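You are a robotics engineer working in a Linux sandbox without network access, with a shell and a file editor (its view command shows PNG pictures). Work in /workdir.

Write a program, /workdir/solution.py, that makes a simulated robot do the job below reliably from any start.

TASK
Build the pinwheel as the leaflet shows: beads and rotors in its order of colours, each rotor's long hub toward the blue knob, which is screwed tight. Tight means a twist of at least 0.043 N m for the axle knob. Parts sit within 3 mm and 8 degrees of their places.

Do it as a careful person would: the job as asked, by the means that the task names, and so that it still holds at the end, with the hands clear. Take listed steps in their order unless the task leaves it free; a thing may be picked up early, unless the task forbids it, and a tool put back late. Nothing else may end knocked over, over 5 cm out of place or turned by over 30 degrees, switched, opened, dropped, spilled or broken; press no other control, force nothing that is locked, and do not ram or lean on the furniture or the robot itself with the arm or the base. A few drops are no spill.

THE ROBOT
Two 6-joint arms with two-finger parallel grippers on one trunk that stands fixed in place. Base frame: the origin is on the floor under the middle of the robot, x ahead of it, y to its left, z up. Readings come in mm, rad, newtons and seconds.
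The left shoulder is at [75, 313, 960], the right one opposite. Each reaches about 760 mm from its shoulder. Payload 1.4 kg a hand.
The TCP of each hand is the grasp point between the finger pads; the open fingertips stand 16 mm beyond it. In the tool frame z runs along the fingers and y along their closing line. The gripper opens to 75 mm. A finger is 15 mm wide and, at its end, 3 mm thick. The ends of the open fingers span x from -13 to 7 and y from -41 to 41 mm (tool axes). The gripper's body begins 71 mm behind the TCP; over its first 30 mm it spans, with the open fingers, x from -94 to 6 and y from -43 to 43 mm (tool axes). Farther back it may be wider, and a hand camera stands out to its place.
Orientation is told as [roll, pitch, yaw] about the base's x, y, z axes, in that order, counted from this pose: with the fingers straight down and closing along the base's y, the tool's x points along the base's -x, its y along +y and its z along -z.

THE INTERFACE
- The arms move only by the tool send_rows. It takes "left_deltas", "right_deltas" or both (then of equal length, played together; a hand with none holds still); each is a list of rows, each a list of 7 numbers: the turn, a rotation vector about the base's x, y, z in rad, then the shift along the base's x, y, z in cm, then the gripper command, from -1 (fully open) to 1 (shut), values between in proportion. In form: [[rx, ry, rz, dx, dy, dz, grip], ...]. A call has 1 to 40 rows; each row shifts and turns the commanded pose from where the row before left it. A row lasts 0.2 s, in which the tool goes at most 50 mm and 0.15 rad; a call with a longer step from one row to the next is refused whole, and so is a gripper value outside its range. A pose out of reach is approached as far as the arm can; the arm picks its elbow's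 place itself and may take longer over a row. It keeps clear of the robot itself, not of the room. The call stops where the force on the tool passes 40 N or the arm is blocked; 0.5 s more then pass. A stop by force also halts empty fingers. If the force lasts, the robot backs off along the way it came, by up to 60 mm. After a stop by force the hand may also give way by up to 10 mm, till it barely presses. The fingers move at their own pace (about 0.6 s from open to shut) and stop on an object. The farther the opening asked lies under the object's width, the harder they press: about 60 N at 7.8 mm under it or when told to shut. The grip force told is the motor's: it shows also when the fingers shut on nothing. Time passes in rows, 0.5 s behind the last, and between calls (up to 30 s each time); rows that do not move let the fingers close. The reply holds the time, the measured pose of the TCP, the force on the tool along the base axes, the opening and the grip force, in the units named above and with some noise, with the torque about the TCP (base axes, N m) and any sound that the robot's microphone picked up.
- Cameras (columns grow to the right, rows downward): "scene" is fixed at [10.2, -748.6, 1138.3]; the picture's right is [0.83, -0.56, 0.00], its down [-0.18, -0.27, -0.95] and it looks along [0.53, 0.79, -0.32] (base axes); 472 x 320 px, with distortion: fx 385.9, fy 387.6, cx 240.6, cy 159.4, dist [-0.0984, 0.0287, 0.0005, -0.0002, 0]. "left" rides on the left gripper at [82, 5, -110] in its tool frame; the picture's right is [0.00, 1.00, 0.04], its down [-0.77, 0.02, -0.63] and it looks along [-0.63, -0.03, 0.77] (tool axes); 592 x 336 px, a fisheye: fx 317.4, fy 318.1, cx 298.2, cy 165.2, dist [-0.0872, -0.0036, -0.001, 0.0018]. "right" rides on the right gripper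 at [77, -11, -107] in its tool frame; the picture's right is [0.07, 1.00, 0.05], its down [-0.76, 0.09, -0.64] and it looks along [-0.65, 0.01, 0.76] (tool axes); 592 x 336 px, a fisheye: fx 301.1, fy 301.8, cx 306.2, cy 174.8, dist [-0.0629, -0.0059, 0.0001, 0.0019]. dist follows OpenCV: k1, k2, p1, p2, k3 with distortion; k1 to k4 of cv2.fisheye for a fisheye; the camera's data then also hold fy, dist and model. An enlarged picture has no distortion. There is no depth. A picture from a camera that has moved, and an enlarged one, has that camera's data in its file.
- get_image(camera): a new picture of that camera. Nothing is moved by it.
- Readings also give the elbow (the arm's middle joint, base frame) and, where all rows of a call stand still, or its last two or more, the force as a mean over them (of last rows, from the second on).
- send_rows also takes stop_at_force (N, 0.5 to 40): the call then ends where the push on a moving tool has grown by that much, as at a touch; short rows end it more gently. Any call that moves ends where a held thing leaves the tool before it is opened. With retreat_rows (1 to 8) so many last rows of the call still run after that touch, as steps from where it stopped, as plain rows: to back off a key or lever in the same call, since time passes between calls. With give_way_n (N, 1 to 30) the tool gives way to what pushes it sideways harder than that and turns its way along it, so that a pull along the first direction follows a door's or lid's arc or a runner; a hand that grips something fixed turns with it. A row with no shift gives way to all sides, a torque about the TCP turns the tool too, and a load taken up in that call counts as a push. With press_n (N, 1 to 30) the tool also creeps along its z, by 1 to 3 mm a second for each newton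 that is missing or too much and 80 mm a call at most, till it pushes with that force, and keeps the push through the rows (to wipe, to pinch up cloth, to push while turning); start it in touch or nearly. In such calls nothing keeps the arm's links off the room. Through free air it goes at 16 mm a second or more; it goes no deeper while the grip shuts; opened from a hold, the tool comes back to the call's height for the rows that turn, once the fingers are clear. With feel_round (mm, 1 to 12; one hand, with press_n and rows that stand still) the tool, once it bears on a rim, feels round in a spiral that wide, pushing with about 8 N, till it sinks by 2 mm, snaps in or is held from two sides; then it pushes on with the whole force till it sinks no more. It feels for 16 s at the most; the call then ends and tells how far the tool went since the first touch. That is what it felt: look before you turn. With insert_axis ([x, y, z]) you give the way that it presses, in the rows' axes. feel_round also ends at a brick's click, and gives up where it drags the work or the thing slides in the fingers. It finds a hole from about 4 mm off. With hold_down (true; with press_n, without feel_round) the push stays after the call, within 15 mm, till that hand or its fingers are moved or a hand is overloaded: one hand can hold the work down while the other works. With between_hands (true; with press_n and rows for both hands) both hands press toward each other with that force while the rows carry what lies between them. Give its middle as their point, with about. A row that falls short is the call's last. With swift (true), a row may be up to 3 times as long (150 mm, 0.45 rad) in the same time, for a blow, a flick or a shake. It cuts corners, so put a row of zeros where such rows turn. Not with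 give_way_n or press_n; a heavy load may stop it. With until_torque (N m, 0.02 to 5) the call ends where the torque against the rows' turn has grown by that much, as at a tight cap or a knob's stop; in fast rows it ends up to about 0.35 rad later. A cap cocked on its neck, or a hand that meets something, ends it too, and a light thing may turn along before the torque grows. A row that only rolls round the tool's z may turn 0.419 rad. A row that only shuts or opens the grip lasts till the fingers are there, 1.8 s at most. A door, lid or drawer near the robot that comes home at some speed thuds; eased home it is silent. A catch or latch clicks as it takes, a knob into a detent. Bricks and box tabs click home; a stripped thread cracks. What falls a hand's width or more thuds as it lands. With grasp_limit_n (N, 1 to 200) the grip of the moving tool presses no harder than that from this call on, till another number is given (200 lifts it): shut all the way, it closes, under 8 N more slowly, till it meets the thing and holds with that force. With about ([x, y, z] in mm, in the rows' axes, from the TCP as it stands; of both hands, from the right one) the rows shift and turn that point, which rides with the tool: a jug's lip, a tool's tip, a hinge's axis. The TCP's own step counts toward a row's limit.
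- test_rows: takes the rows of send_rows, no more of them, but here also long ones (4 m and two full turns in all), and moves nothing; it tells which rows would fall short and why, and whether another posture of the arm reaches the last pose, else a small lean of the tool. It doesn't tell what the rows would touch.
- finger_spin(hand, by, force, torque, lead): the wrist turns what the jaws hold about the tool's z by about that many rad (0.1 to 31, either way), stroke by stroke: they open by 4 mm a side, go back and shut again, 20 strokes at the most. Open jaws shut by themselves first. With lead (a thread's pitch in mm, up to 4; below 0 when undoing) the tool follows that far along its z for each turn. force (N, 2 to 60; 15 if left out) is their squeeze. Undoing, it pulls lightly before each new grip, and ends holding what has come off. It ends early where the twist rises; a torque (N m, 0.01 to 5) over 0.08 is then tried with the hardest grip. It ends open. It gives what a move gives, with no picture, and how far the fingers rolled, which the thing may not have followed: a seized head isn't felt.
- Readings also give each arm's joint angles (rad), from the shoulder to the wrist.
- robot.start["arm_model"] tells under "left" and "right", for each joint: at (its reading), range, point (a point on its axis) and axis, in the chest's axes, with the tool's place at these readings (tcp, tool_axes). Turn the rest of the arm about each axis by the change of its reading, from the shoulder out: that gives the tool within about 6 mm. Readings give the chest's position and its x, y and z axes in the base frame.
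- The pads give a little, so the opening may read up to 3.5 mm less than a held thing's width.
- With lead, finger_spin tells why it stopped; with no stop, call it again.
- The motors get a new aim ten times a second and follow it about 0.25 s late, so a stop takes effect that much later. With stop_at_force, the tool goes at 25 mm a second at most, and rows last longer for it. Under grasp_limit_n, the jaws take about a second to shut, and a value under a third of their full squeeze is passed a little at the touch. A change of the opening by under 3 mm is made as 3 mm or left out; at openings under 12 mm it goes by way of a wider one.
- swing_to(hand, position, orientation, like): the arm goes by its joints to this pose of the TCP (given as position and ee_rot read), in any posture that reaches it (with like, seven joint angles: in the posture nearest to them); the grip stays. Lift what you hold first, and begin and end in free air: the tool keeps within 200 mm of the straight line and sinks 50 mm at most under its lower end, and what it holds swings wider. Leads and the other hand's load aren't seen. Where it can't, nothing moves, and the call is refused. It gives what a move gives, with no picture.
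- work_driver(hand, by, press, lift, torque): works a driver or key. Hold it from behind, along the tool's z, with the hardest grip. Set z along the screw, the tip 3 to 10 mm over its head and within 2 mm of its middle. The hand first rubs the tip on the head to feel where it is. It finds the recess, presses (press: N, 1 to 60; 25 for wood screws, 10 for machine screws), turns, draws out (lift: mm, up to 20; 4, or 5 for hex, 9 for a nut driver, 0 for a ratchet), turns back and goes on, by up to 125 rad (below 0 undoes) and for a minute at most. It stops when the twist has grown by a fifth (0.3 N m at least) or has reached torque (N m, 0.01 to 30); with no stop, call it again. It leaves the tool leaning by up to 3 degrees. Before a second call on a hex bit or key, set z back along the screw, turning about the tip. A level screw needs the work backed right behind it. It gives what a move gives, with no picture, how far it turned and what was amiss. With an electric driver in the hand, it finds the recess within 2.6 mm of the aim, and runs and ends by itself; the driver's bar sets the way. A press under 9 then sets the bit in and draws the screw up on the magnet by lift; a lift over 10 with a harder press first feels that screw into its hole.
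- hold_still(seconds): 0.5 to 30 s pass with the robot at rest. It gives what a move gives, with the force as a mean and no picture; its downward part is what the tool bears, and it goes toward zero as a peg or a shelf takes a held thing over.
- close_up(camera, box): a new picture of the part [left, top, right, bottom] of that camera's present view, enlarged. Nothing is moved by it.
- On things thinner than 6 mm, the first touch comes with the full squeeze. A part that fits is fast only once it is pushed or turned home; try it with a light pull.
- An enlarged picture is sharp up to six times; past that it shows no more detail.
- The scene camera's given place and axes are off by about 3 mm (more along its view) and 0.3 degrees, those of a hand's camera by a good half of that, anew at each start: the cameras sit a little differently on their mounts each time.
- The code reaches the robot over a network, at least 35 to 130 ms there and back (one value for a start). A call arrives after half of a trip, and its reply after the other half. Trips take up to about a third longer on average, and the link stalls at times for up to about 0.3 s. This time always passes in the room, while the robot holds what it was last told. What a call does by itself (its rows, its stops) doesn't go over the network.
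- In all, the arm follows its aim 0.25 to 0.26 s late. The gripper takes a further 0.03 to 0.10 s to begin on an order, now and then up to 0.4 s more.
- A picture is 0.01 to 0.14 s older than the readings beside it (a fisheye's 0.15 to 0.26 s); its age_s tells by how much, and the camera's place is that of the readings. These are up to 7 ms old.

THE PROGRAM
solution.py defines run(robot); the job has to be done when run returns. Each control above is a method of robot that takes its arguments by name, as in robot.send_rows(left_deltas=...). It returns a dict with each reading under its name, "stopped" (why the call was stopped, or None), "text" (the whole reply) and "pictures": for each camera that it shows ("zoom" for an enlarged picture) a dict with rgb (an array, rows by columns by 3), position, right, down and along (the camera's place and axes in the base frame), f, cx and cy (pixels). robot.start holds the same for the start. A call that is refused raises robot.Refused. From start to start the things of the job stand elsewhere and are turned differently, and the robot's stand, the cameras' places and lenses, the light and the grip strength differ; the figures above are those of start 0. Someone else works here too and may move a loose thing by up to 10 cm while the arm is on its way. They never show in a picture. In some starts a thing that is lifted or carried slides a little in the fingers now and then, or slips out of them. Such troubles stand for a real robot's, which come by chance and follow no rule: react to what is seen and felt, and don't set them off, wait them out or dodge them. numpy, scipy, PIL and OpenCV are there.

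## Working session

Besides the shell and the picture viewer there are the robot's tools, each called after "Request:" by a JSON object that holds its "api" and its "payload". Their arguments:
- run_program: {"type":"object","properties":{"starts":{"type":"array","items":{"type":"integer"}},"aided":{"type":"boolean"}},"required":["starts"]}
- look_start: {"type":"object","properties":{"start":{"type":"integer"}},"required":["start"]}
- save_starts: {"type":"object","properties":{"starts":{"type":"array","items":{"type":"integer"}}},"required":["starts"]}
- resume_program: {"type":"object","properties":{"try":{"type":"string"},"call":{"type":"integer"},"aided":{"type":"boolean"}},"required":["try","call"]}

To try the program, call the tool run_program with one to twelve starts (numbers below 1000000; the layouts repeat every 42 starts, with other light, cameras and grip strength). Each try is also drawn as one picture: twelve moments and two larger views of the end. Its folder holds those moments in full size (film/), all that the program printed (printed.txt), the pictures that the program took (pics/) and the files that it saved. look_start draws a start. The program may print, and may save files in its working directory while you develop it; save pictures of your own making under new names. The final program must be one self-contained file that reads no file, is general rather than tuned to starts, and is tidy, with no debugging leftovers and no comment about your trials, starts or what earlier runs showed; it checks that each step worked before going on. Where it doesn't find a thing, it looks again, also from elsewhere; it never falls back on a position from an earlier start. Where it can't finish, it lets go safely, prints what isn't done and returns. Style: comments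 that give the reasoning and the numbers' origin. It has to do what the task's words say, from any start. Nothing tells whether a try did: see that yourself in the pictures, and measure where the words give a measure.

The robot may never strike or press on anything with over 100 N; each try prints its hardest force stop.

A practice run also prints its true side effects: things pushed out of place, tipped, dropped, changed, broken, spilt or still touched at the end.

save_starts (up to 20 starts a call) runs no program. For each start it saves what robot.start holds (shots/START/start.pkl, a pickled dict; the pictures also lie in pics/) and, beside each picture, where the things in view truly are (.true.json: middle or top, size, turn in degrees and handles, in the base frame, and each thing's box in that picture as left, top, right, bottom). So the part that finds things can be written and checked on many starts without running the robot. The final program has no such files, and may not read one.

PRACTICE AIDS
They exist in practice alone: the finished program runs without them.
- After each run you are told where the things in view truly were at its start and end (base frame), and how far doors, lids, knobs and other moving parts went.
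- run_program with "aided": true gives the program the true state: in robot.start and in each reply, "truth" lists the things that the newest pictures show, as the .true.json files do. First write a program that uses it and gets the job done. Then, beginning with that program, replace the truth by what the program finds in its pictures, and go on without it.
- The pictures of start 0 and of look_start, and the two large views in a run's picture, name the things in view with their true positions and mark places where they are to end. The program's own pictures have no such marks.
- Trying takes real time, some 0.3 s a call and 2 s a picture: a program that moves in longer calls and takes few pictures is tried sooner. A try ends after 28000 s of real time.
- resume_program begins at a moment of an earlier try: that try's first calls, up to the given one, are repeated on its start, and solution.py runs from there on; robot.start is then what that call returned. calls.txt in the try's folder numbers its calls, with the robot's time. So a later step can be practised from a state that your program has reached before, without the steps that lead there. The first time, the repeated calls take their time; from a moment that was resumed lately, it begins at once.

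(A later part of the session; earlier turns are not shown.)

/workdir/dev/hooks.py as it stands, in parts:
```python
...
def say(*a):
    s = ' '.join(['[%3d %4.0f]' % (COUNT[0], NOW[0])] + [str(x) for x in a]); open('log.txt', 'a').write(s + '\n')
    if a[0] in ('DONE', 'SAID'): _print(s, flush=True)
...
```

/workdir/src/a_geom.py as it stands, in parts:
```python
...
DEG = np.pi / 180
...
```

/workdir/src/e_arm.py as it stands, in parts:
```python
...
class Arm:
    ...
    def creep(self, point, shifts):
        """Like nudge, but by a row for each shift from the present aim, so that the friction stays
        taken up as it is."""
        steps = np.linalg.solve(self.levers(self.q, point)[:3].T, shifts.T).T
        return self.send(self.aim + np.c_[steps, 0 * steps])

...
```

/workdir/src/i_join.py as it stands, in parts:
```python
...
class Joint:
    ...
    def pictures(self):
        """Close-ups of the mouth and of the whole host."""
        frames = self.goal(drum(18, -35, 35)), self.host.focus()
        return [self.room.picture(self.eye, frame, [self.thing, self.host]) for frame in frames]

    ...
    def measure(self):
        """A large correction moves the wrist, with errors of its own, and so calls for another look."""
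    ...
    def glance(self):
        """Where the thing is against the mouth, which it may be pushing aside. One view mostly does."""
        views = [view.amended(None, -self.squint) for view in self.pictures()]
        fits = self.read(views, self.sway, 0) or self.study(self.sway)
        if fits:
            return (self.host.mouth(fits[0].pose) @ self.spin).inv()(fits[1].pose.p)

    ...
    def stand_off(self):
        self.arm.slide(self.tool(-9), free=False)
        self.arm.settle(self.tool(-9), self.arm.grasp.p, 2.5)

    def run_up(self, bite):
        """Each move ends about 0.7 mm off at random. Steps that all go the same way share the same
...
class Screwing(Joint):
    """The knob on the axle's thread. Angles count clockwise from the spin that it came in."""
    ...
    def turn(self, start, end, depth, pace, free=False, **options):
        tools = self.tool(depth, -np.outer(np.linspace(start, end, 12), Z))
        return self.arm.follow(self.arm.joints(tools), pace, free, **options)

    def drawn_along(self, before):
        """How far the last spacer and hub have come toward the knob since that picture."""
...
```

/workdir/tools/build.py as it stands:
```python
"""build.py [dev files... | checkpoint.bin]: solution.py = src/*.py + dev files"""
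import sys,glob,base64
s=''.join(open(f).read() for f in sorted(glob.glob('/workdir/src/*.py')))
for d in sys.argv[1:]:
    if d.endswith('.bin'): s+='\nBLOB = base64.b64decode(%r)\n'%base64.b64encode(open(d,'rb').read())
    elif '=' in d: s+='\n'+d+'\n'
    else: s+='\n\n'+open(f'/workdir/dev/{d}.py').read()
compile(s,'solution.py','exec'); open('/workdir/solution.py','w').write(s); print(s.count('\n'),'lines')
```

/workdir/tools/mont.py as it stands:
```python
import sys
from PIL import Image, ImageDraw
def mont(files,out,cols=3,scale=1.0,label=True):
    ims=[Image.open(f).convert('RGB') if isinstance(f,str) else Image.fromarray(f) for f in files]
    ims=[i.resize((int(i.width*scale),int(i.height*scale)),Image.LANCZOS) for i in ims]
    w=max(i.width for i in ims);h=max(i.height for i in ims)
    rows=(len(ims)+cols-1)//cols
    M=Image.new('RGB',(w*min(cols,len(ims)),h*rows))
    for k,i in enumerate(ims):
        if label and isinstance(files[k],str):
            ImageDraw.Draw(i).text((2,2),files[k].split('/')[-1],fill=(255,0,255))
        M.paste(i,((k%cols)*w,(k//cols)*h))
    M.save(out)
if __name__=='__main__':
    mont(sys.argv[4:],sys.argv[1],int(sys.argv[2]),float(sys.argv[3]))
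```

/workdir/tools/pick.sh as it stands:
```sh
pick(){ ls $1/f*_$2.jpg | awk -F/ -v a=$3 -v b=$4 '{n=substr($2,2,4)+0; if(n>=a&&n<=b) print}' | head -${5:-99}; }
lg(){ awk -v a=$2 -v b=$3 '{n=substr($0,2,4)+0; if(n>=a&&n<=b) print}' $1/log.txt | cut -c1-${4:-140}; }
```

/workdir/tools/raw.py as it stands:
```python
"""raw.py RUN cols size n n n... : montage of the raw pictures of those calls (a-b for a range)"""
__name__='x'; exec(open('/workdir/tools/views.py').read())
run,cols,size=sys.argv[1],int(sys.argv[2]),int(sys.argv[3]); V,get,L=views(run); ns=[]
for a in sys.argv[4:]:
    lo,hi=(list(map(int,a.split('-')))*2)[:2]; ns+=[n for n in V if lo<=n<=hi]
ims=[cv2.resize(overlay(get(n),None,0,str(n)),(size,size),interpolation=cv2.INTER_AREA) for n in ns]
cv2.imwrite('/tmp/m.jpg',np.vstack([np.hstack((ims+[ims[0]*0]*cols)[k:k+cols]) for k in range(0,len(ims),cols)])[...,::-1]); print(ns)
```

View /tmp/m.jpg

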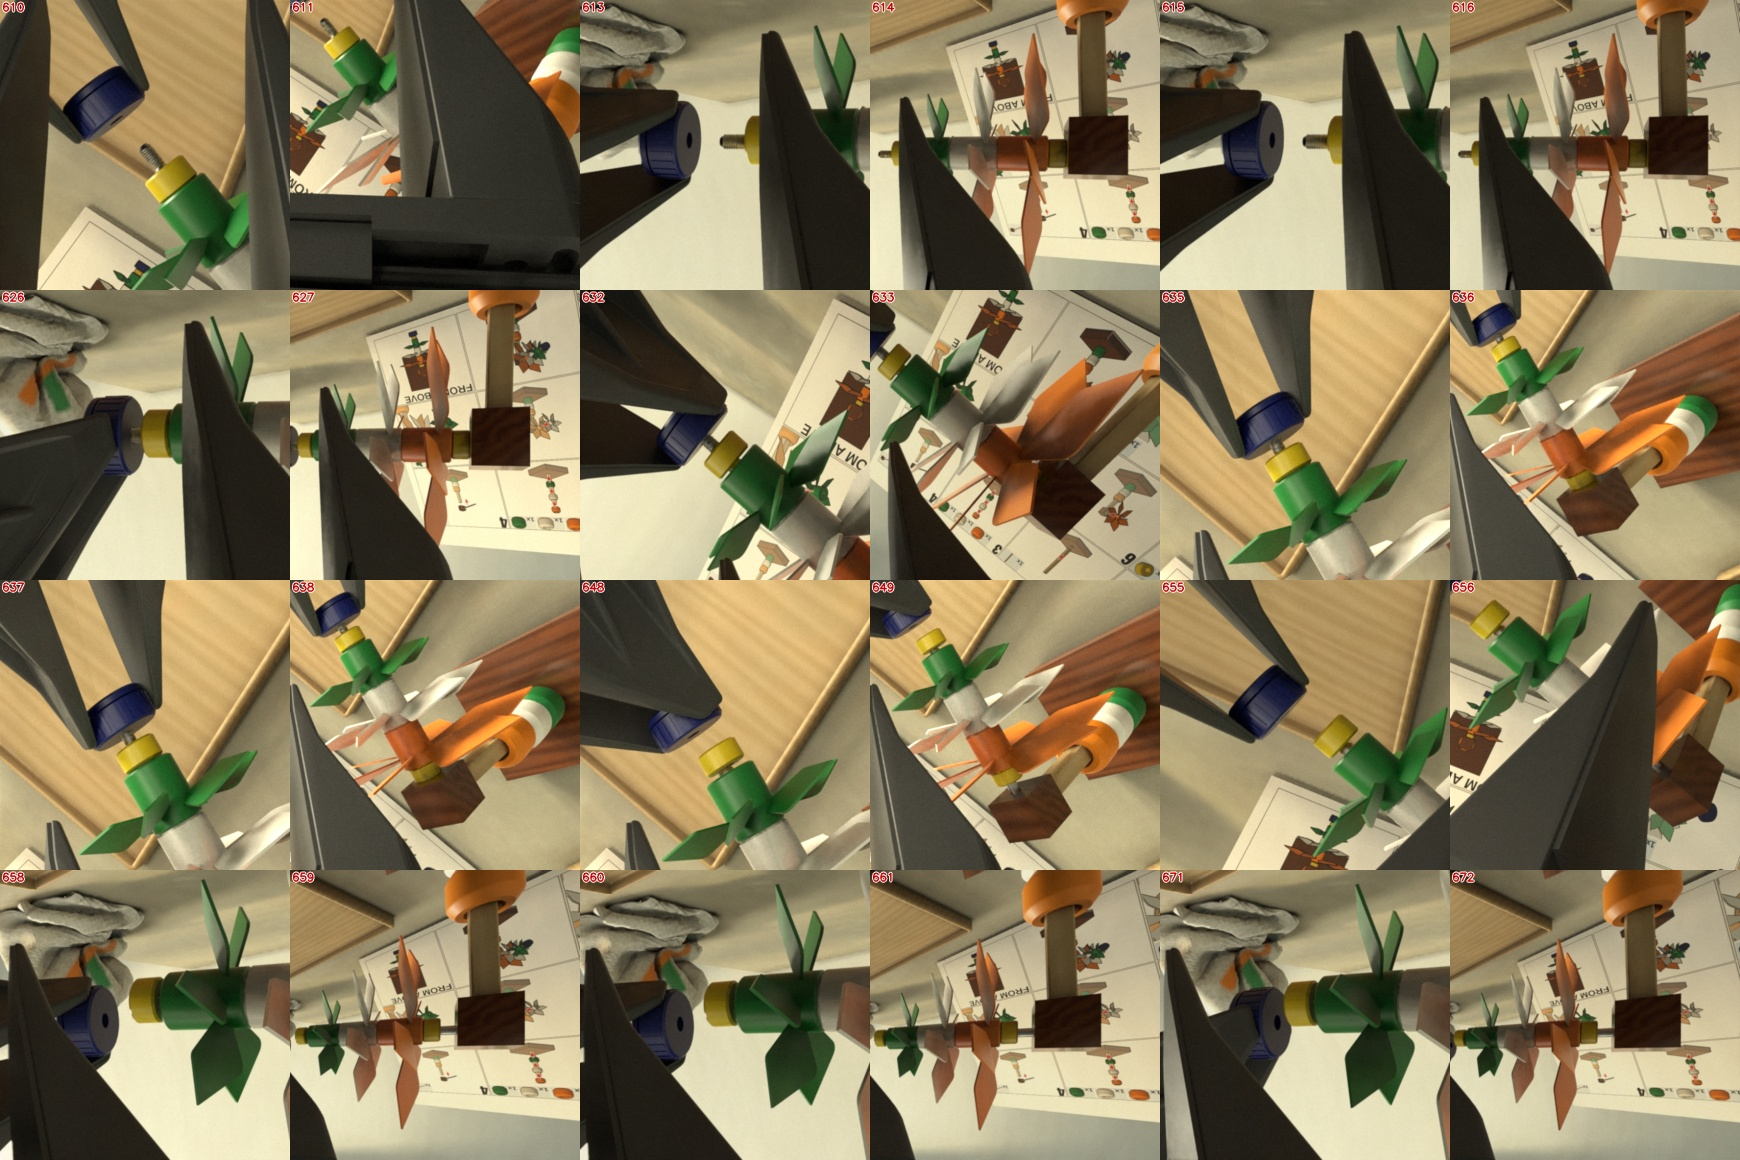

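```bash
cd /workdir && awk '/CHECKPOINT s10/{p=1} p' runs/051_start57/log.txt | cut -c1-150 | head -44;  python tools/raw.py 051_start57 6 290 $(grep drawn runs/051_start57/log.txt | sed 's/\[ *//' | awk '{print $1-1}')
```

```text
[591 1290] CHECKPOINT s10
[599 1310] picked blue knob right [-2.2  0.  19.1] [ 0.3 -0.  -0.9] w 24.1 26.3 cost 1.3
[611 1339] picked blue knob right [ 6.3 -0.  19.2] [-0.5 -0.  -0.8] w 24.5 26.3 cost 3.3
[625 1370]   measured host [-0.1 -1.5 -0.2] [ 0.1 -0.3 -0.1] grasp [-0.4 -1.5 -0.9] [ 0.5 -0.2  0.3]
[637 1389]   drawn 0.5
[646 1407]   measured host [-0.7  0.2  0.5] [-0.1  0.2 -0.3] grasp [-0.9  1.3 -0.6] [-0.1  0.1 -0.1]
[658 1426]   drawn 0.0
[667 1443]   measured host [-0.2  0.4 -0.2] [-0.1 -0.3  0.5] grasp [ 1.5 -0.9  0.5] [0.1 0.1 0. ]
[679 1462]   drawn -0.5
[688 1479]   measured host [ 0.1 -1.1  0.1] [ 0.2  0.1 -0.2] grasp [ 0.1  0.1 -0.5] [-0.  -0.2 -0. ]
[700 1498]   drawn 0.5
[712 1521]   measured host [ 0.3  0.7 -0.2] [-0.   0.3 -0.6] grasp [-2.   1.3  0. ] [-0.2 -0.1 -0.1]
[724 1539]   drawn 0.0
[733 1554]   measured host [-0.2 -0.2 -0.3] [ 0.2 -0.2  0.8] grasp [ 1.5 -0.7  0.3] [0.1 0.  0.1]
[746 1574]   drawn 0.0
[755 1592]   measured host [-0.2 -0.   0.3] [-0.4 -0.  -0.3] grasp [ 0.4  0.2 -0.6] [-0.1  0.  -0. ]
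[767 1611]   drawn 0.5
[776 1629]   measured host [ 0.5  0.1 -0.3] [ 0.  -0.1 -0. ] grasp [-3.1 -0.3  1.5] [ 0.  -0.3  0. ]
[788 1648]   drawn 0.0
[797 1666]   measured host [-0.5 -0.4  0.4] [0.1 0.  0.1] grasp [ 3.2 -0.5 -1.4] [0.2 0.3 0.2]
[810 1686]   drawn 0.5
[819 1702]   measured host [ 0.1  0.2 -0.1] [-0.4 -0.2 -0.3] grasp [-0.2  0.4  0.2] [-0.5  0.  -0.3]
[831 1721]   drawn 0.0
[840 1737]   measured host [ 0.4 -1.   0.6] [-0.   0.4  0.3] grasp [-0.9 -0.5  0.4] [ 2.1 -0.3  1.3]
[853 1758]   drawn 0.0
[862 1776]   measured host [ 0.2  0.7 -0.6] [-0.3 -0.5  0.2] grasp [ 1.  -0.8  0.3] [-1.5  0.4 -0.9]
[875 1796]   drawn 0.5
[878 1805] SAID the knob doesn't catch the thread; starting that step afresh
[898 1852] picked blue knob right [ 6.   0.  19.6] [-0.5 -0.  -0.8] w 24.5 26.3 cost 3.4
[906 1871]   measured host [-0.   0.9  0.2] [ 0.5  0.2 -0. ] grasp [ 0.3 -0.7 -1.3] [0.2 0.2 0.1]
[918 1890]   drawn 0.0
[927 1906]   measured host [0.3 0.8 0.2] [0.2 0.2 0. ] grasp [-0.9  0.8 -0.2] [ 0.  -0.1  0. ]
[939 1925]   drawn -3.0
[948 1944]   measured host [3.9 2.4 0.4] [-0.1  0.7  0.2] grasp [-0.4 -1.6  2.9] [-0.1 -0.1 -0. ]
[960 1962]   drawn 2.5
[972 1985]   measured host [-4.4 -2.9  1.8] [-0.   0.5  0.5] grasp [ 1.3  2.  -2.6] [0.2 0.3 0.1]
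[984 2003]   drawn -2.0
[993 2021]   measured host [ 1.6  1.8 -1.4] [-0.3 -0.8 -0.7] grasp [ 0.9 -1.3  0.6] [-0.1  0.1 -0. ]
[1006 2041]   drawn 9.5
[1024 2127]   stroke -55 82 d 4.1 M 50 w 24.8
[1052 2264]   stroke -55 82 d 6.8 M 65 w 25.2
[1064 2324] STOPPED stopped in row 33 (right hand): the torque grew by the amount asked; the co
[1064 2324]   stroke -55 71 d 8.0 M -16 w 25.2
[1065 2328]   stroke 71 81 d 8.0 M 100 w 25.2
[636, 657, 678, 699, 723, 745, 766, 787, 809, 830, 852, 874, 917, 938, 959, 983, 1005]
```

View /tmp/m.jpg

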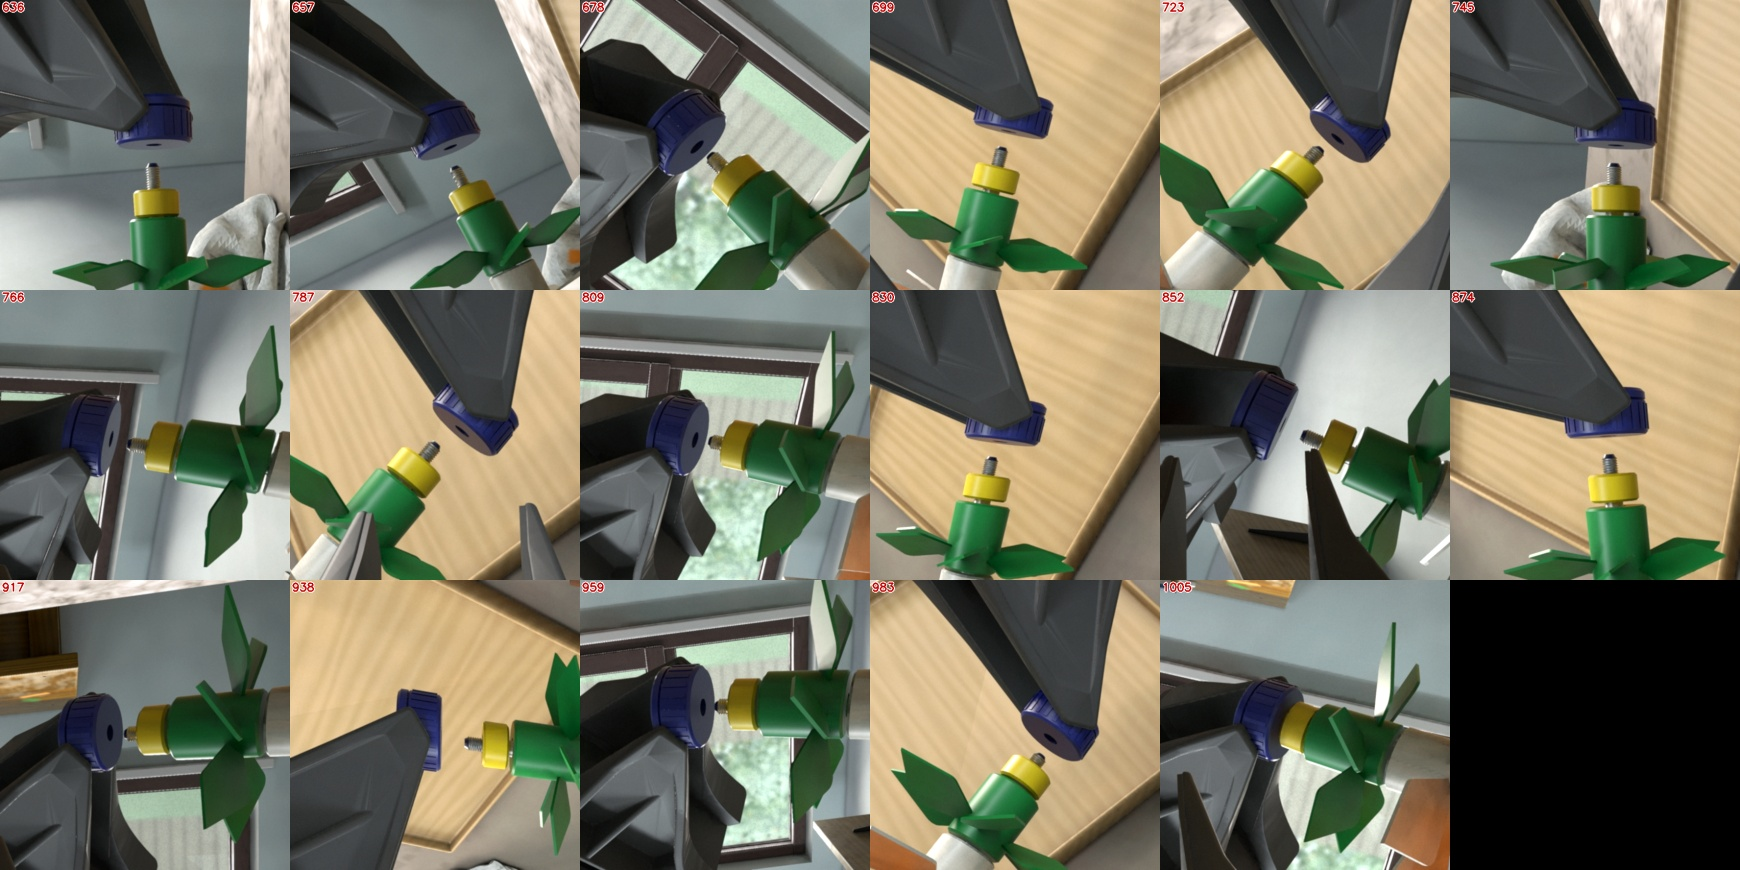

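```bash
cd /workdir && cat > dev/knob2.py <<'EOF'
def engage(s):
    for D in (3, 6.5, 5, 6.5, 3, 5, 6.5, 8):
        s.measure(); before = s.pictures()[0]; say('D', D)
        s.run_up(3); s.glance()
        if D > 3: s.arm.creep(s.arm.grasp.p, np.linspace(0, -(D - s.depth) * s.goal.z, 4)[1:]); s.glance()
        end = 60 * DEG
        s.turn(0, end, D, 0.4); s.glance()
        s.turn(end, end, -2, 0.4); s.drawn_along(before)
        s.turn(end, end, 3, 0.4); s.turn(end, -50 * DEG, 3, 0.4); s.turn(-50 * DEG, -50 * DEG, -2, 0.4); s.drawn_along(before)
        s.turn(-50 * DEG, -50 * DEG, -12, 0.4); s.turn(-50 * DEG, 0, -12, 0.6); s.stand_off()
    raise RuntimeError('done')
Screwing.engage = engage
EOF
python tools/build.py hooks full knob2 runs/051_start57/cp_s10.bin
```

```text
2347 lines
```

Request:
{"api": "resume_program", "payload": {"try": "051_start57", "call": 591}}

```text
start 57: the program ran to its end; ended at 1869 s after 313 calls; force stops 0; side effects: none; picture: runs/052_start57/film.png
truly, at the start (base frame, mm): pinwheel foot middle [451.0, -118.0, 746.0], turned -157.0 degrees; square stick middle [388.0, 49.0, 748.0], turned 84.0 degrees; axle block middle [390.0, 115.0, 750.0], turned -97.0 degrees; pinwheel rotor middle [380.0, -338.0, 748.0], turned -16.0 degrees; large bead middle [586.0, 217.0, 745.0], turned -57.0 degrees; pinwheel rotor middle [274.0, -443.0, 748.0], turned 32.0 degrees; large bead middle [433.0, 300.0, 745.0], turned -41.0 degrees; pinwheel rotor middle [260.0, -323.0, 748.0], turned -168.0 degrees; large bead middle [352.0, 324.0, 745.0], turned 86.0 degrees; axle spacer middle [320.0, 83.0, 740.0], turned -155.0 degrees; axle spacer middle [324.0, 206.0, 740.0], turned -85.0 degrees; axle knob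 middle [478.0, -448.0, 742.0], turned 28.0 degrees; stick parts tray middle [387.0, 139.0, 740.0], turned -97.0 degrees; rotor tray middle [345.0, -394.0, 738.0], turned -87.0 degrees; pinwheel leaflet middle [693.0, -100.0, 863.0], turned -96.0 degrees
truly, at the end (base frame, mm): pinwheel foot middle [451.0, -118.0, 746.0], turned -157.0 degrees; square stick middle [450.0, -119.0, 831.0], turned 23.0 degrees; axle block middle [400.0, -140.0, 919.0], turned -67.0 degrees; pinwheel rotor middle [415.0, -134.0, 922.0], turned 113.0 degrees; large bead middle [451.0, -118.0, 836.0], turned -111.0 degrees; pinwheel rotor middle [390.0, -144.0, 921.0], turned 132.0 degrees; large bead middle [451.0, -118.0, 806.0], turned -66.0 degrees; pinwheel rotor middle [366.0, -154.0, 920.0], turned -67.0 degrees; large bead middle [451.0, -118.0, 777.0], turned -28.0 degrees; axle spacer middle [431.0, -127.0, 923.0], turned -49.0 degrees; axle spacer middle [349.0, -161.0, 919.0], turned -72.0 degrees; axle knob middle [302.0, -437.0, 742.0], turned -74.0 degrees; rotor tray middle [345.0, -394.0, 738.0], turned -87.0 degrees; stick parts tray middle [387.0, 139.0, 740.0], turned -96.0 degrees
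[898 1848] SAID The pinwheel isn't finished: done. Fitted so far: wooden stick, green bead, white bead, orange bead, brown block, yellow spacer, orange rotor, white rotor, green rotor, yellow spacer; all other parts are still to be fitted.
```

```bash
cd /workdir && cut -c1-130 runs/052_start57/log.txt | head -64; python tools/raw.py 052_start57 6 290 $(grep "glance\|drawn" runs/052_start57/log.txt | sed 's/\[ *//' | awk '{print $1-1}' | head -24)
```

```text
[591 1290] CHECKPOINT s10
[600 1311] picked blue knob right [-3.9  0.  18.9] [ 0.3  0.  -0.9] w 24.1 26.3 cost 1.3
[613 1342] picked blue knob right [ 5.8 -0.  19.5] [-0.5 -0.  -0.8] w 24.5 26.3 cost 3.3
[621 1361]   measured host [ 0.9 -0.  -0.1] [ 0.  -0.2  0.6] grasp [-1.1 -0.8 -0.2] [-0.2  0.1 -0.1]
[623 1361] D 3
[631 1371]   glance [-0.   5.4 -2.6] believed [-0.7 -0.7 -1.8]
[634 1380]   glance [ 0.2  3.6 -5.6] believed [-0.6 -0.8 -3.6]
[637 1382]   drawn 5.5
[643 1399]   drawn 1.5
[652 1418]   measured host [-1.3 -3.6 -0.3] [ 0.4  0.3 -0.4] grasp [ 0.5 -0.3 -1.1] [ 0.2 -0.1  0.1]
[654 1418] D 6.5
[662 1428]   glance [0.9 1.4 0. ] believed [-0.2 -0.1 -2.3]
[665 1431]   glance [-2.   1.1  0.2] believed [ 0.3 -0.  -7.2]
[668 1439]   glance [-1.4  1.7  0.2] believed [-1.2  0.6 -6.3]
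[671 1442]   drawn 0.0
[677 1458]   drawn 3.5
[686 1474]   measured host [ 1.3  0.  -0.1] [-0.1 -0.2 -0.3] grasp [ 0.1  0.3 -0.4] [0.1 0.2 0.1]
[688 1474] D 5
[696 1484]   glance [-3.6 -0.1  1.5] believed [-0.3  0.2 -2.9]
[699 1486]   glance [-5.3 -1.4  1.6] believed [-1.4 -0.2 -4.2]
[702 1495]   glance [-2.   9.8  1. ] believed [-0.8  1.7 -4.7]
[705 1497]   drawn 0.0
[711 1514]   drawn 0.0
[725 1541]   measured host [-1.3  2.5  1.1] [-0.5 -0.1 -0.3] grasp [ 0.  -1.1  0.6] [-0.3  0.4 -0.2]
[727 1541] D 6.5
[735 1552]   glance None believed [-0.8  0.2 -2.6]
[738 1555]   glance [ 6.5  2.6 -4.1] believed [ 1.3  0.6 -7.3]
[741 1563]   glance [-4.2  1.2 -6. ] believed [-1.   1.8 -6.2]
[744 1566]   drawn 6.5
[750 1582]   drawn 0.5
[760 1602]   measured host [ 4.1 -4.7 -0.9] [ 0.  -0.3  1.7] grasp [ 2.8  1.5 -2.3] [0.5 0.3 0.3]
[762 1602] D 3
[771 1615]   glance [-5.9 -4.6  0.2] believed [-0.4 -0.3 -2.1]
[774 1623]   glance [1.5 2.9 0.1] believed [-1.4  1.6 -1.5]
[777 1626]   drawn -2.5
[783 1642]   drawn -2.5
[792 1660]   measured host [-1.8 -0.3 -0.1] [-0.1 -0.   1.7] grasp [-3.9  0.4  1.9] [-0.1  0.  -0.1]
[794 1660] D 5
[803 1672]   glance [-1.1  2.6 -0.8] believed [-1.9  0.6 -1.5]
[806 1674]   glance None believed [-1.8  0.3 -5.2]
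[809 1683]   glance None believed [-1.2  1.3 -4.5]
[812 1686]   drawn -4.5
[818 1702]   drawn -4.5
[827 1721]   measured host [ 2.8  1.6 -0.5] [-0.2 -0.4 -0.9] grasp [ 0.4 -1.3  0.1] [ 0.2 -0.4  0.1]
[829 1721] D 6.5
[839 1734]   glance [-2.6  2.4  0.2] believed [-0.9  0.4 -1.8]
[842 1736]   glance [-4.7  8.   0.9] believed [-1.6 -0.7 -6. ]
[845 1745]   glance [-5.7 12.6 -1. ] believed [-1.6  2.3 -4.7]
[848 1747]   drawn 4.0
[854 1765]   drawn 5.5
[869 1796]   measured host [-3.3 -3.9 -1.1] [ 0.5  0.3 -0.5] grasp [-0.2 -0.4  1.6] [-0.3  0.2 -0.2]
[871 1796] D 8
[880 1809]   glance [-1.4 -0.3  0.1] believed [ 1.2  0.2 -4.1]
[883 1812]   glance [-0.8  2.1  2.7] believed [ 0.2  0.3 -6.1]
[886 1820]   glance None believed [-1.5  1.7 -6.8]
[889 1823]   drawn 0.0
[895 1840]   drawn 0.0
[898 1848] Traceback (most recent call last):
  File "solution.py", line 2323, in build
    for thing, host, depth in ST[len(room.built) - 1:LAST]: mount(room, thing, host, depth); room.built.append(thing)
                                                            ~~~~~^^^^^^^^^^^^^^^^^^^^^^^^^^
  File "solution.py", line 2315, in mount
    def mount(room, *a): checkpoint('s%d' % (len(room.built) - 1), (room, list(ST))); _mount(room, *a)
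                                                                                      ~~~~~~^^^^^^^^^^
[630, 633, 636, 642, 661, 664, 667, 670, 676, 695, 698, 701, 704, 710, 734, 737, 740, 743, 749, 770, 773, 776, 782, 802]
```

View /tmp/m.jpg

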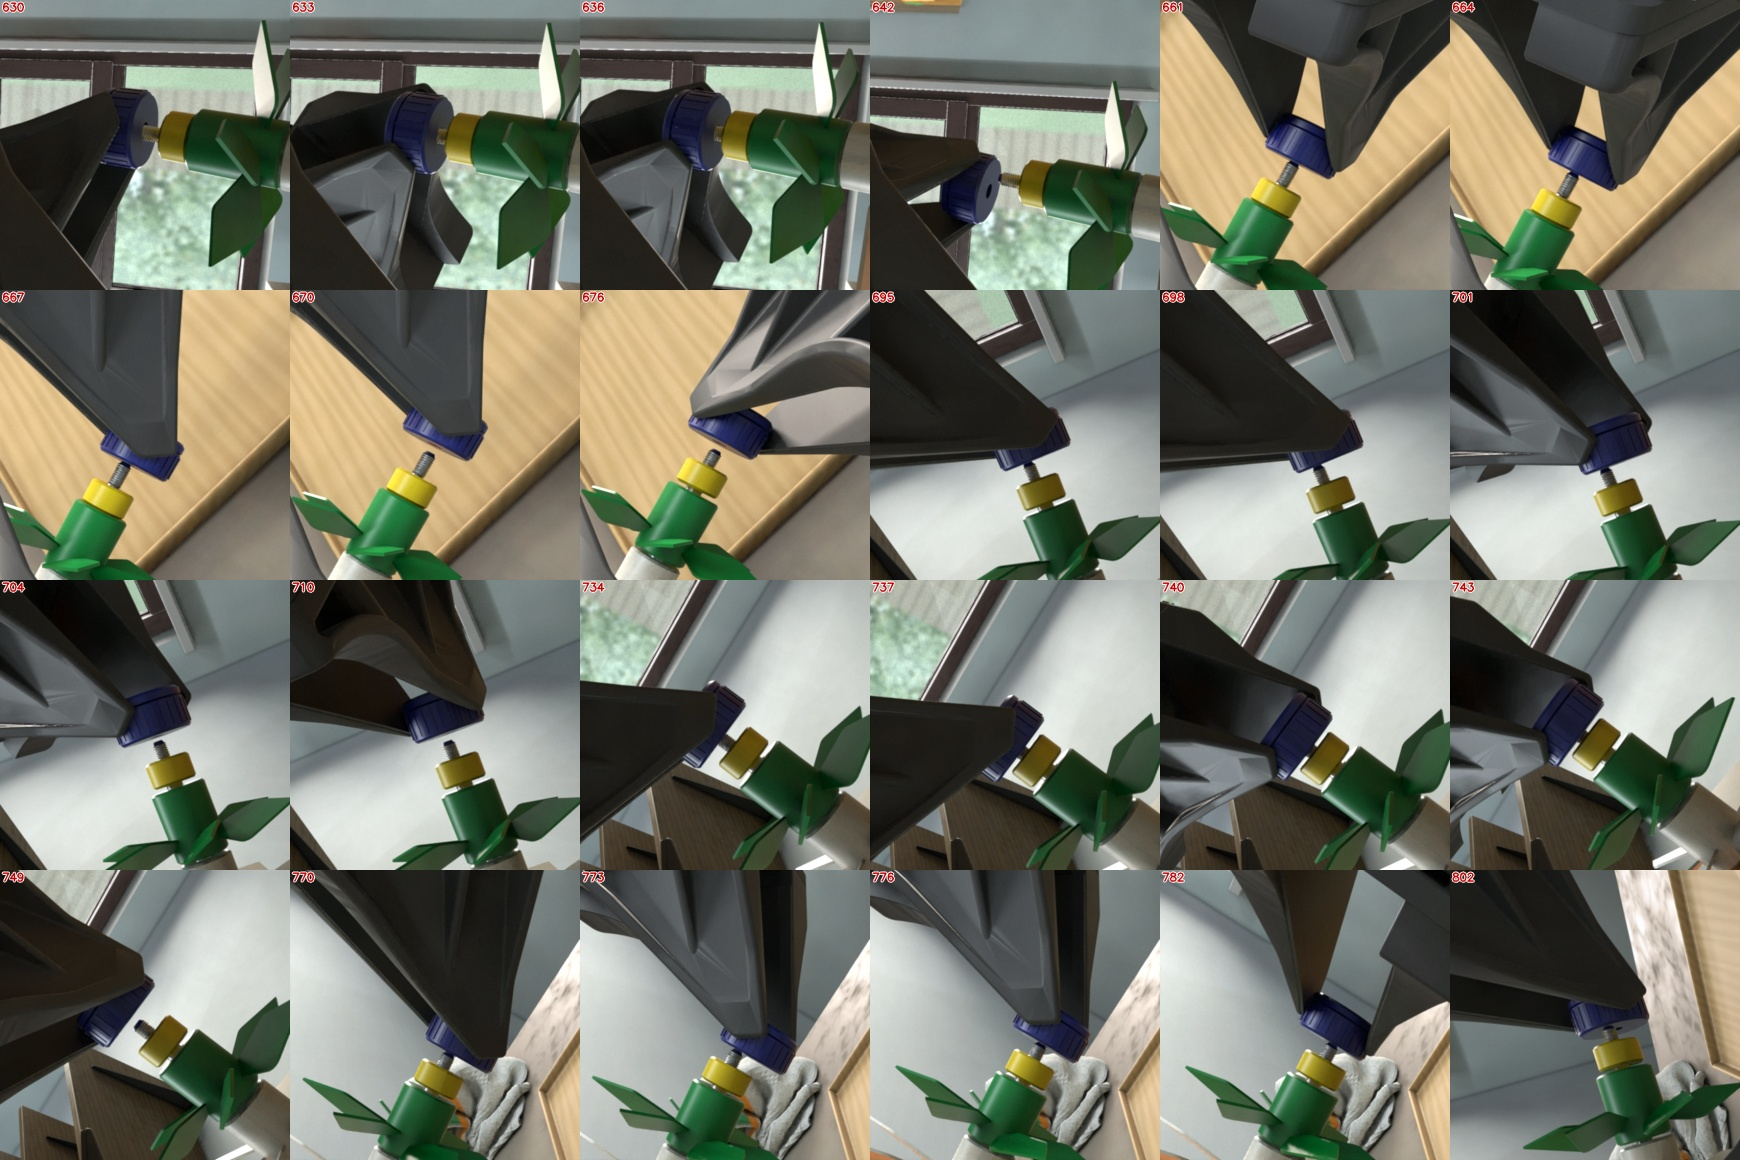

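```bash
cd /workdir/runs && source ../tools/pick.sh; python ../tools/mont.py /tmp/m.jpg 6 0.5 $(pick 052_start57 Block 680 686) $(pick 052_start57 Knob 680 686) $(pick 052_start57 Block 646 652) $(pick 052_start57 Knob 646 652) $(pick 052_start57 Block 754 760) $(pick 052_start57 Knob 754 760)
```

```text
(no output)
```

View /tmp/m.jpg

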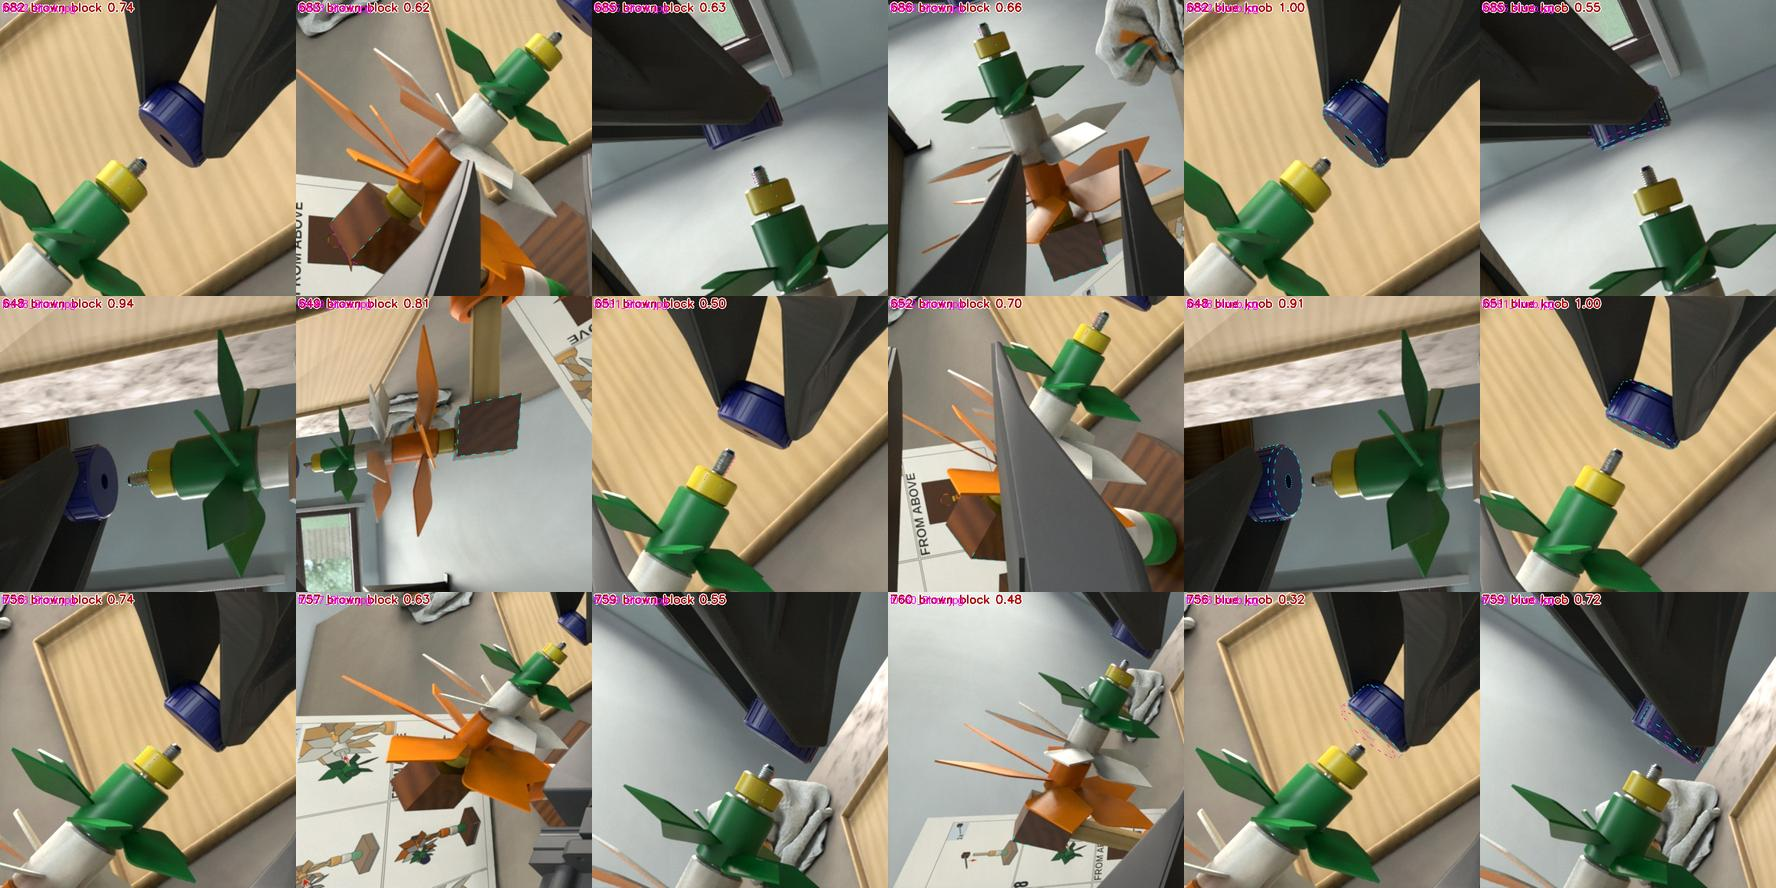

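```bash
cd /workdir/runs && cat > /tmp/z.py <<'EOF'
import cv2,numpy as np
F=[('0682_Block',290,330),('0685_Block',330,350),('0648_Block',290,370),('0651_Block',260,330),('0682_Knob',340,260),('0685_Knob',310,260),('0648_Knob',200,370),('0651_Knob',320,250)]
ims=[cv2.resize(cv2.imread('052_start57/f%s.jpg'%f)[y-110:y+110,x-110:x+110],None,fx=2,fy=2,interpolation=cv2.INTER_CUBIC) for f,x,y in F]
cv2.imwrite('/tmp/m.jpg',np.vstack([np.hstack(ims[:4]),np.hstack(ims[4:])]))
EOF
python /tmp/z.py
```

```text
(no output)
```

View /tmp/m.jpg

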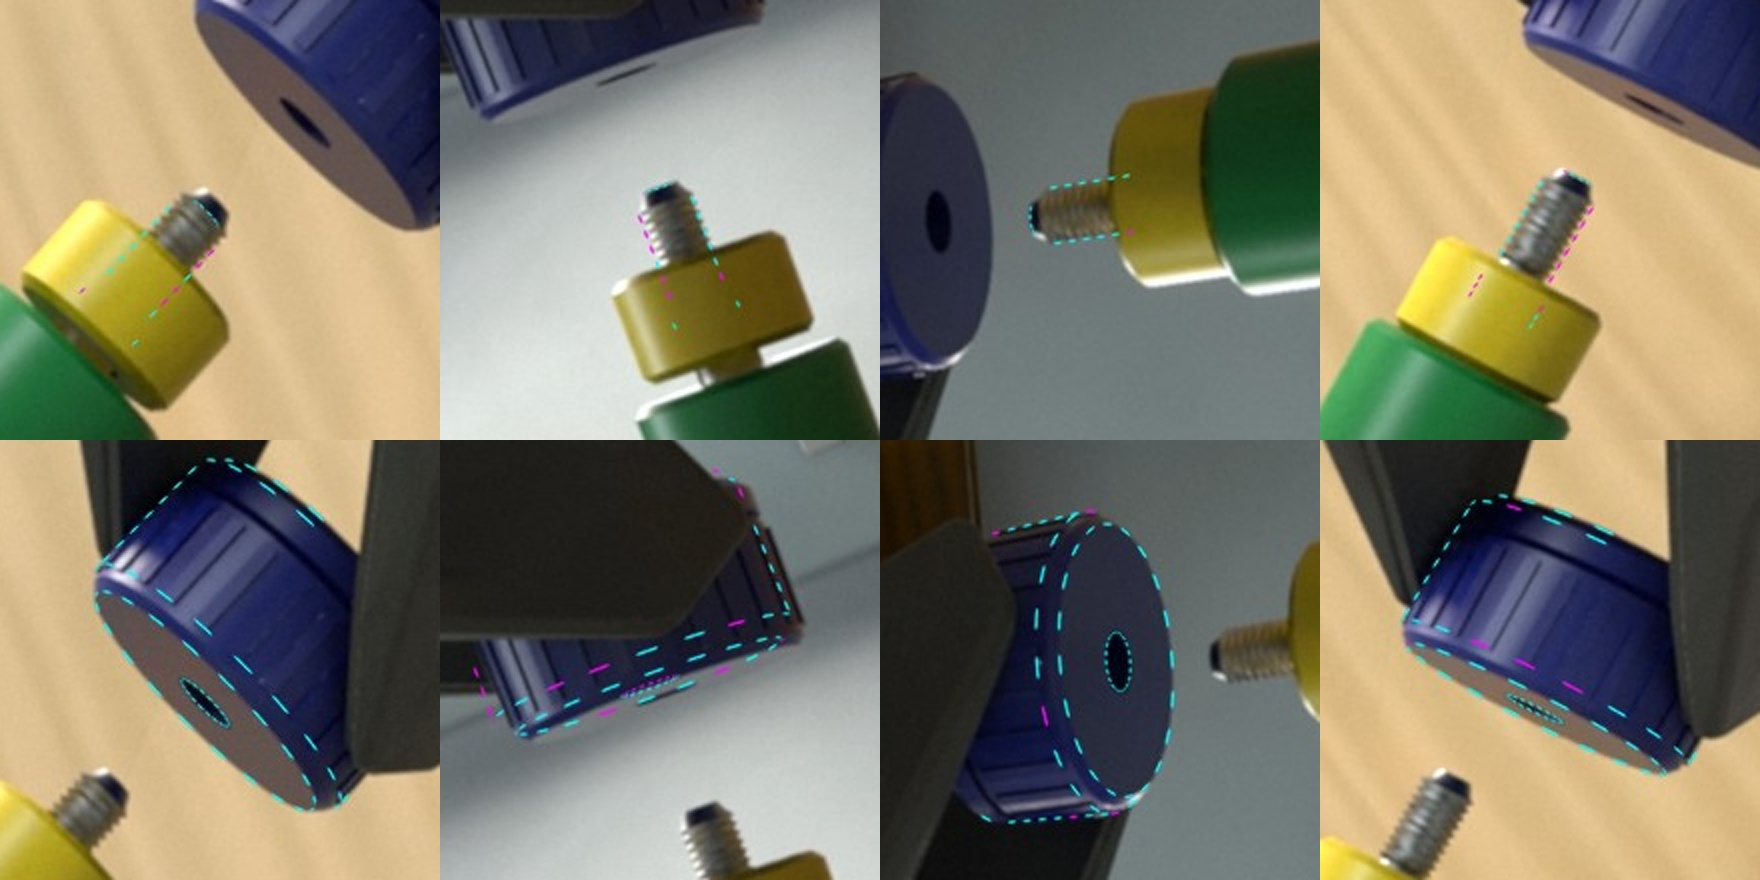

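```bash
cd /workdir && awk '/CHECKPOINT s10/{p=1} p' runs/051_start51/log.txt | grep -v "^  " | cut -c1-150 | head -40; for s in 46 48 50 55 56 57 59 84; do echo $s $(grep "stroke\|inspected blue" runs/051_start$s/log.txt | tail -4 | cut -c12-60 | tr -s ' '); done; cd runs; source ../tools/pick.sh; lg 051_start61 455 506 | head -12; python ../tools/mont.py /tmp/m.jpg 6 0.5 $(pick 051_start58 Knob 645 690 6) $(pick 051_start61 Spacer 480 506 12)
```

```text
[693 1419] CHECKPOINT s10
[704 1441] picked blue knob right [ 0.4 -0.  19.7] [ 0.  0. -1.] w 24.8 26.6 cost 1.0
[717 1471] picked blue knob left [ 3.4  0.  18.3] [-0.3  0.  -0.9] w 24.8 26.6 cost 3.0
[727 1491]   measured host [ 1.6 -0.2  0.7] [-0.  -0.1 -0.6] grasp [-1.4  2.3  0.4] [0.1 0.5 0. ]
[740 1510]   drawn 0.0
[749 1526]   measured host [-1.5  1.1 -0.9] [-0.  -0.4 -0. ] grasp [ 2.1 -3.8  0.6] [-0.  -0.3 -0. ]
[761 1543]   drawn 0.0
[770 1557]   measured host [-1.   0.3 -1.3] [-0.1  0.1  0.1] grasp [ 1.2  1.9 -0.3] [ 0.1 -0.1  0. ]
[782 1574]   drawn 9.5
[788 1604]   stroke -50 87 d 3.0 M 105 w 25.1
[789 1606]   stroke 87 99 d 3.0 M 132 w 25.1
[795 1618]   inspected blue knob 2.9191847152840182 [ 1.5 -2.  -2.9] want 9.7
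[795 1618] Traceback (most recent call last):
<run_path>.Trouble: the blue knob isn't home

[795 1618] SAID The pinwheel isn't finished: the blue knob isn't home. Fitted so far: wooden stick, green bead, white bead, orange bead, brown block, 
[796 1625] real 2374 s, cpu 114 s
46 stroke -29 102 d 6.3 M 61 w 23.8 stroke -29 20 d 7.8 M -68 w 24.1 stroke 20 30 d 7.8 M 185 w 24.1 inspected blue knob 5.665807993374017 [-0.7 -0.
48 stroke 102 113 d 9.4 M 51 w 24.7 stroke -10 102 d 9.4 M 162 w 23.9 stroke 102 112 d 9.4 M 182 w 23.9 inspected blue knob 7.026809719941127 [-3.3 -2.
50 stroke 92 103 d 7.6 M -1 w 25.2 stroke -5 67 d 7.9 M 45 w 25.2 stroke 67 76 d 7.9 M 218 w 25.5 inspected blue knob 5.945106800518564 [-2.5 1.
55 stroke 71 83 d 7.6 M 74 w 24.0 stroke 0 71 d 8.0 M 104 w 23.6 stroke 71 82 d 8.0 M 259 w 23.8 inspected blue knob 5.009310887520343 [ 0.1 1.
56 stroke 77 88 d 8.7 M 93 w 24.5 stroke -10 6 d 9.0 M -63 w 25.0 stroke 6 16 d 9.0 M 155 w 25.0 inspected blue knob 7.026063796222331 [ 1. -1.
57 stroke 72 83 d 8.4 M 45 w 24.1 stroke -55 -39 d 8.7 M 47 w 24.5 stroke -39 -27 d 8.7 M 164 w 24.8 inspected blue knob 6.021292656053561 [-1.6 -0
59 stroke -5 82 d 7.4 M 51 w 23.7 stroke -5 37 d 7.6 M 10 w 23.7 stroke 37 48 d 7.6 M 187 w 23.7 inspected blue knob 6.986706017147526 [ 0. 0.
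84 stroke -59 98 d 8.8 M 57 w 24.5 stroke -59 97 d 9.2 M 218 w 23.8 stroke 97 108 d 9.2 M 212 w 23.9 inspected blue knob 8.111163325194923 [ 0.9 0.
[461  981] picked yellow spacer right [ 1.3  0.  18.2] [-0.1 -0.  -1. ] w 13.6 15.4 cost 2.9
[469 1001]   measured host [ 2.1  0.3 -0.8] [ 0.1 -0.7  0.5] grasp [ 4.1 -1.5  0.4] [0.2 0.5 0. ]
[478 1012]   glance [ 1.6  0.3 -1.4] believed [ 1.2 -0.2 -3.1]
[481 1015]   deep [ -0.3  -2.6 -18.9] believed [ -1.2  -0.6 -17.4]
[506 1078] SAID the yellow spacer isn't seen on the brown block; starting that step afresh
```

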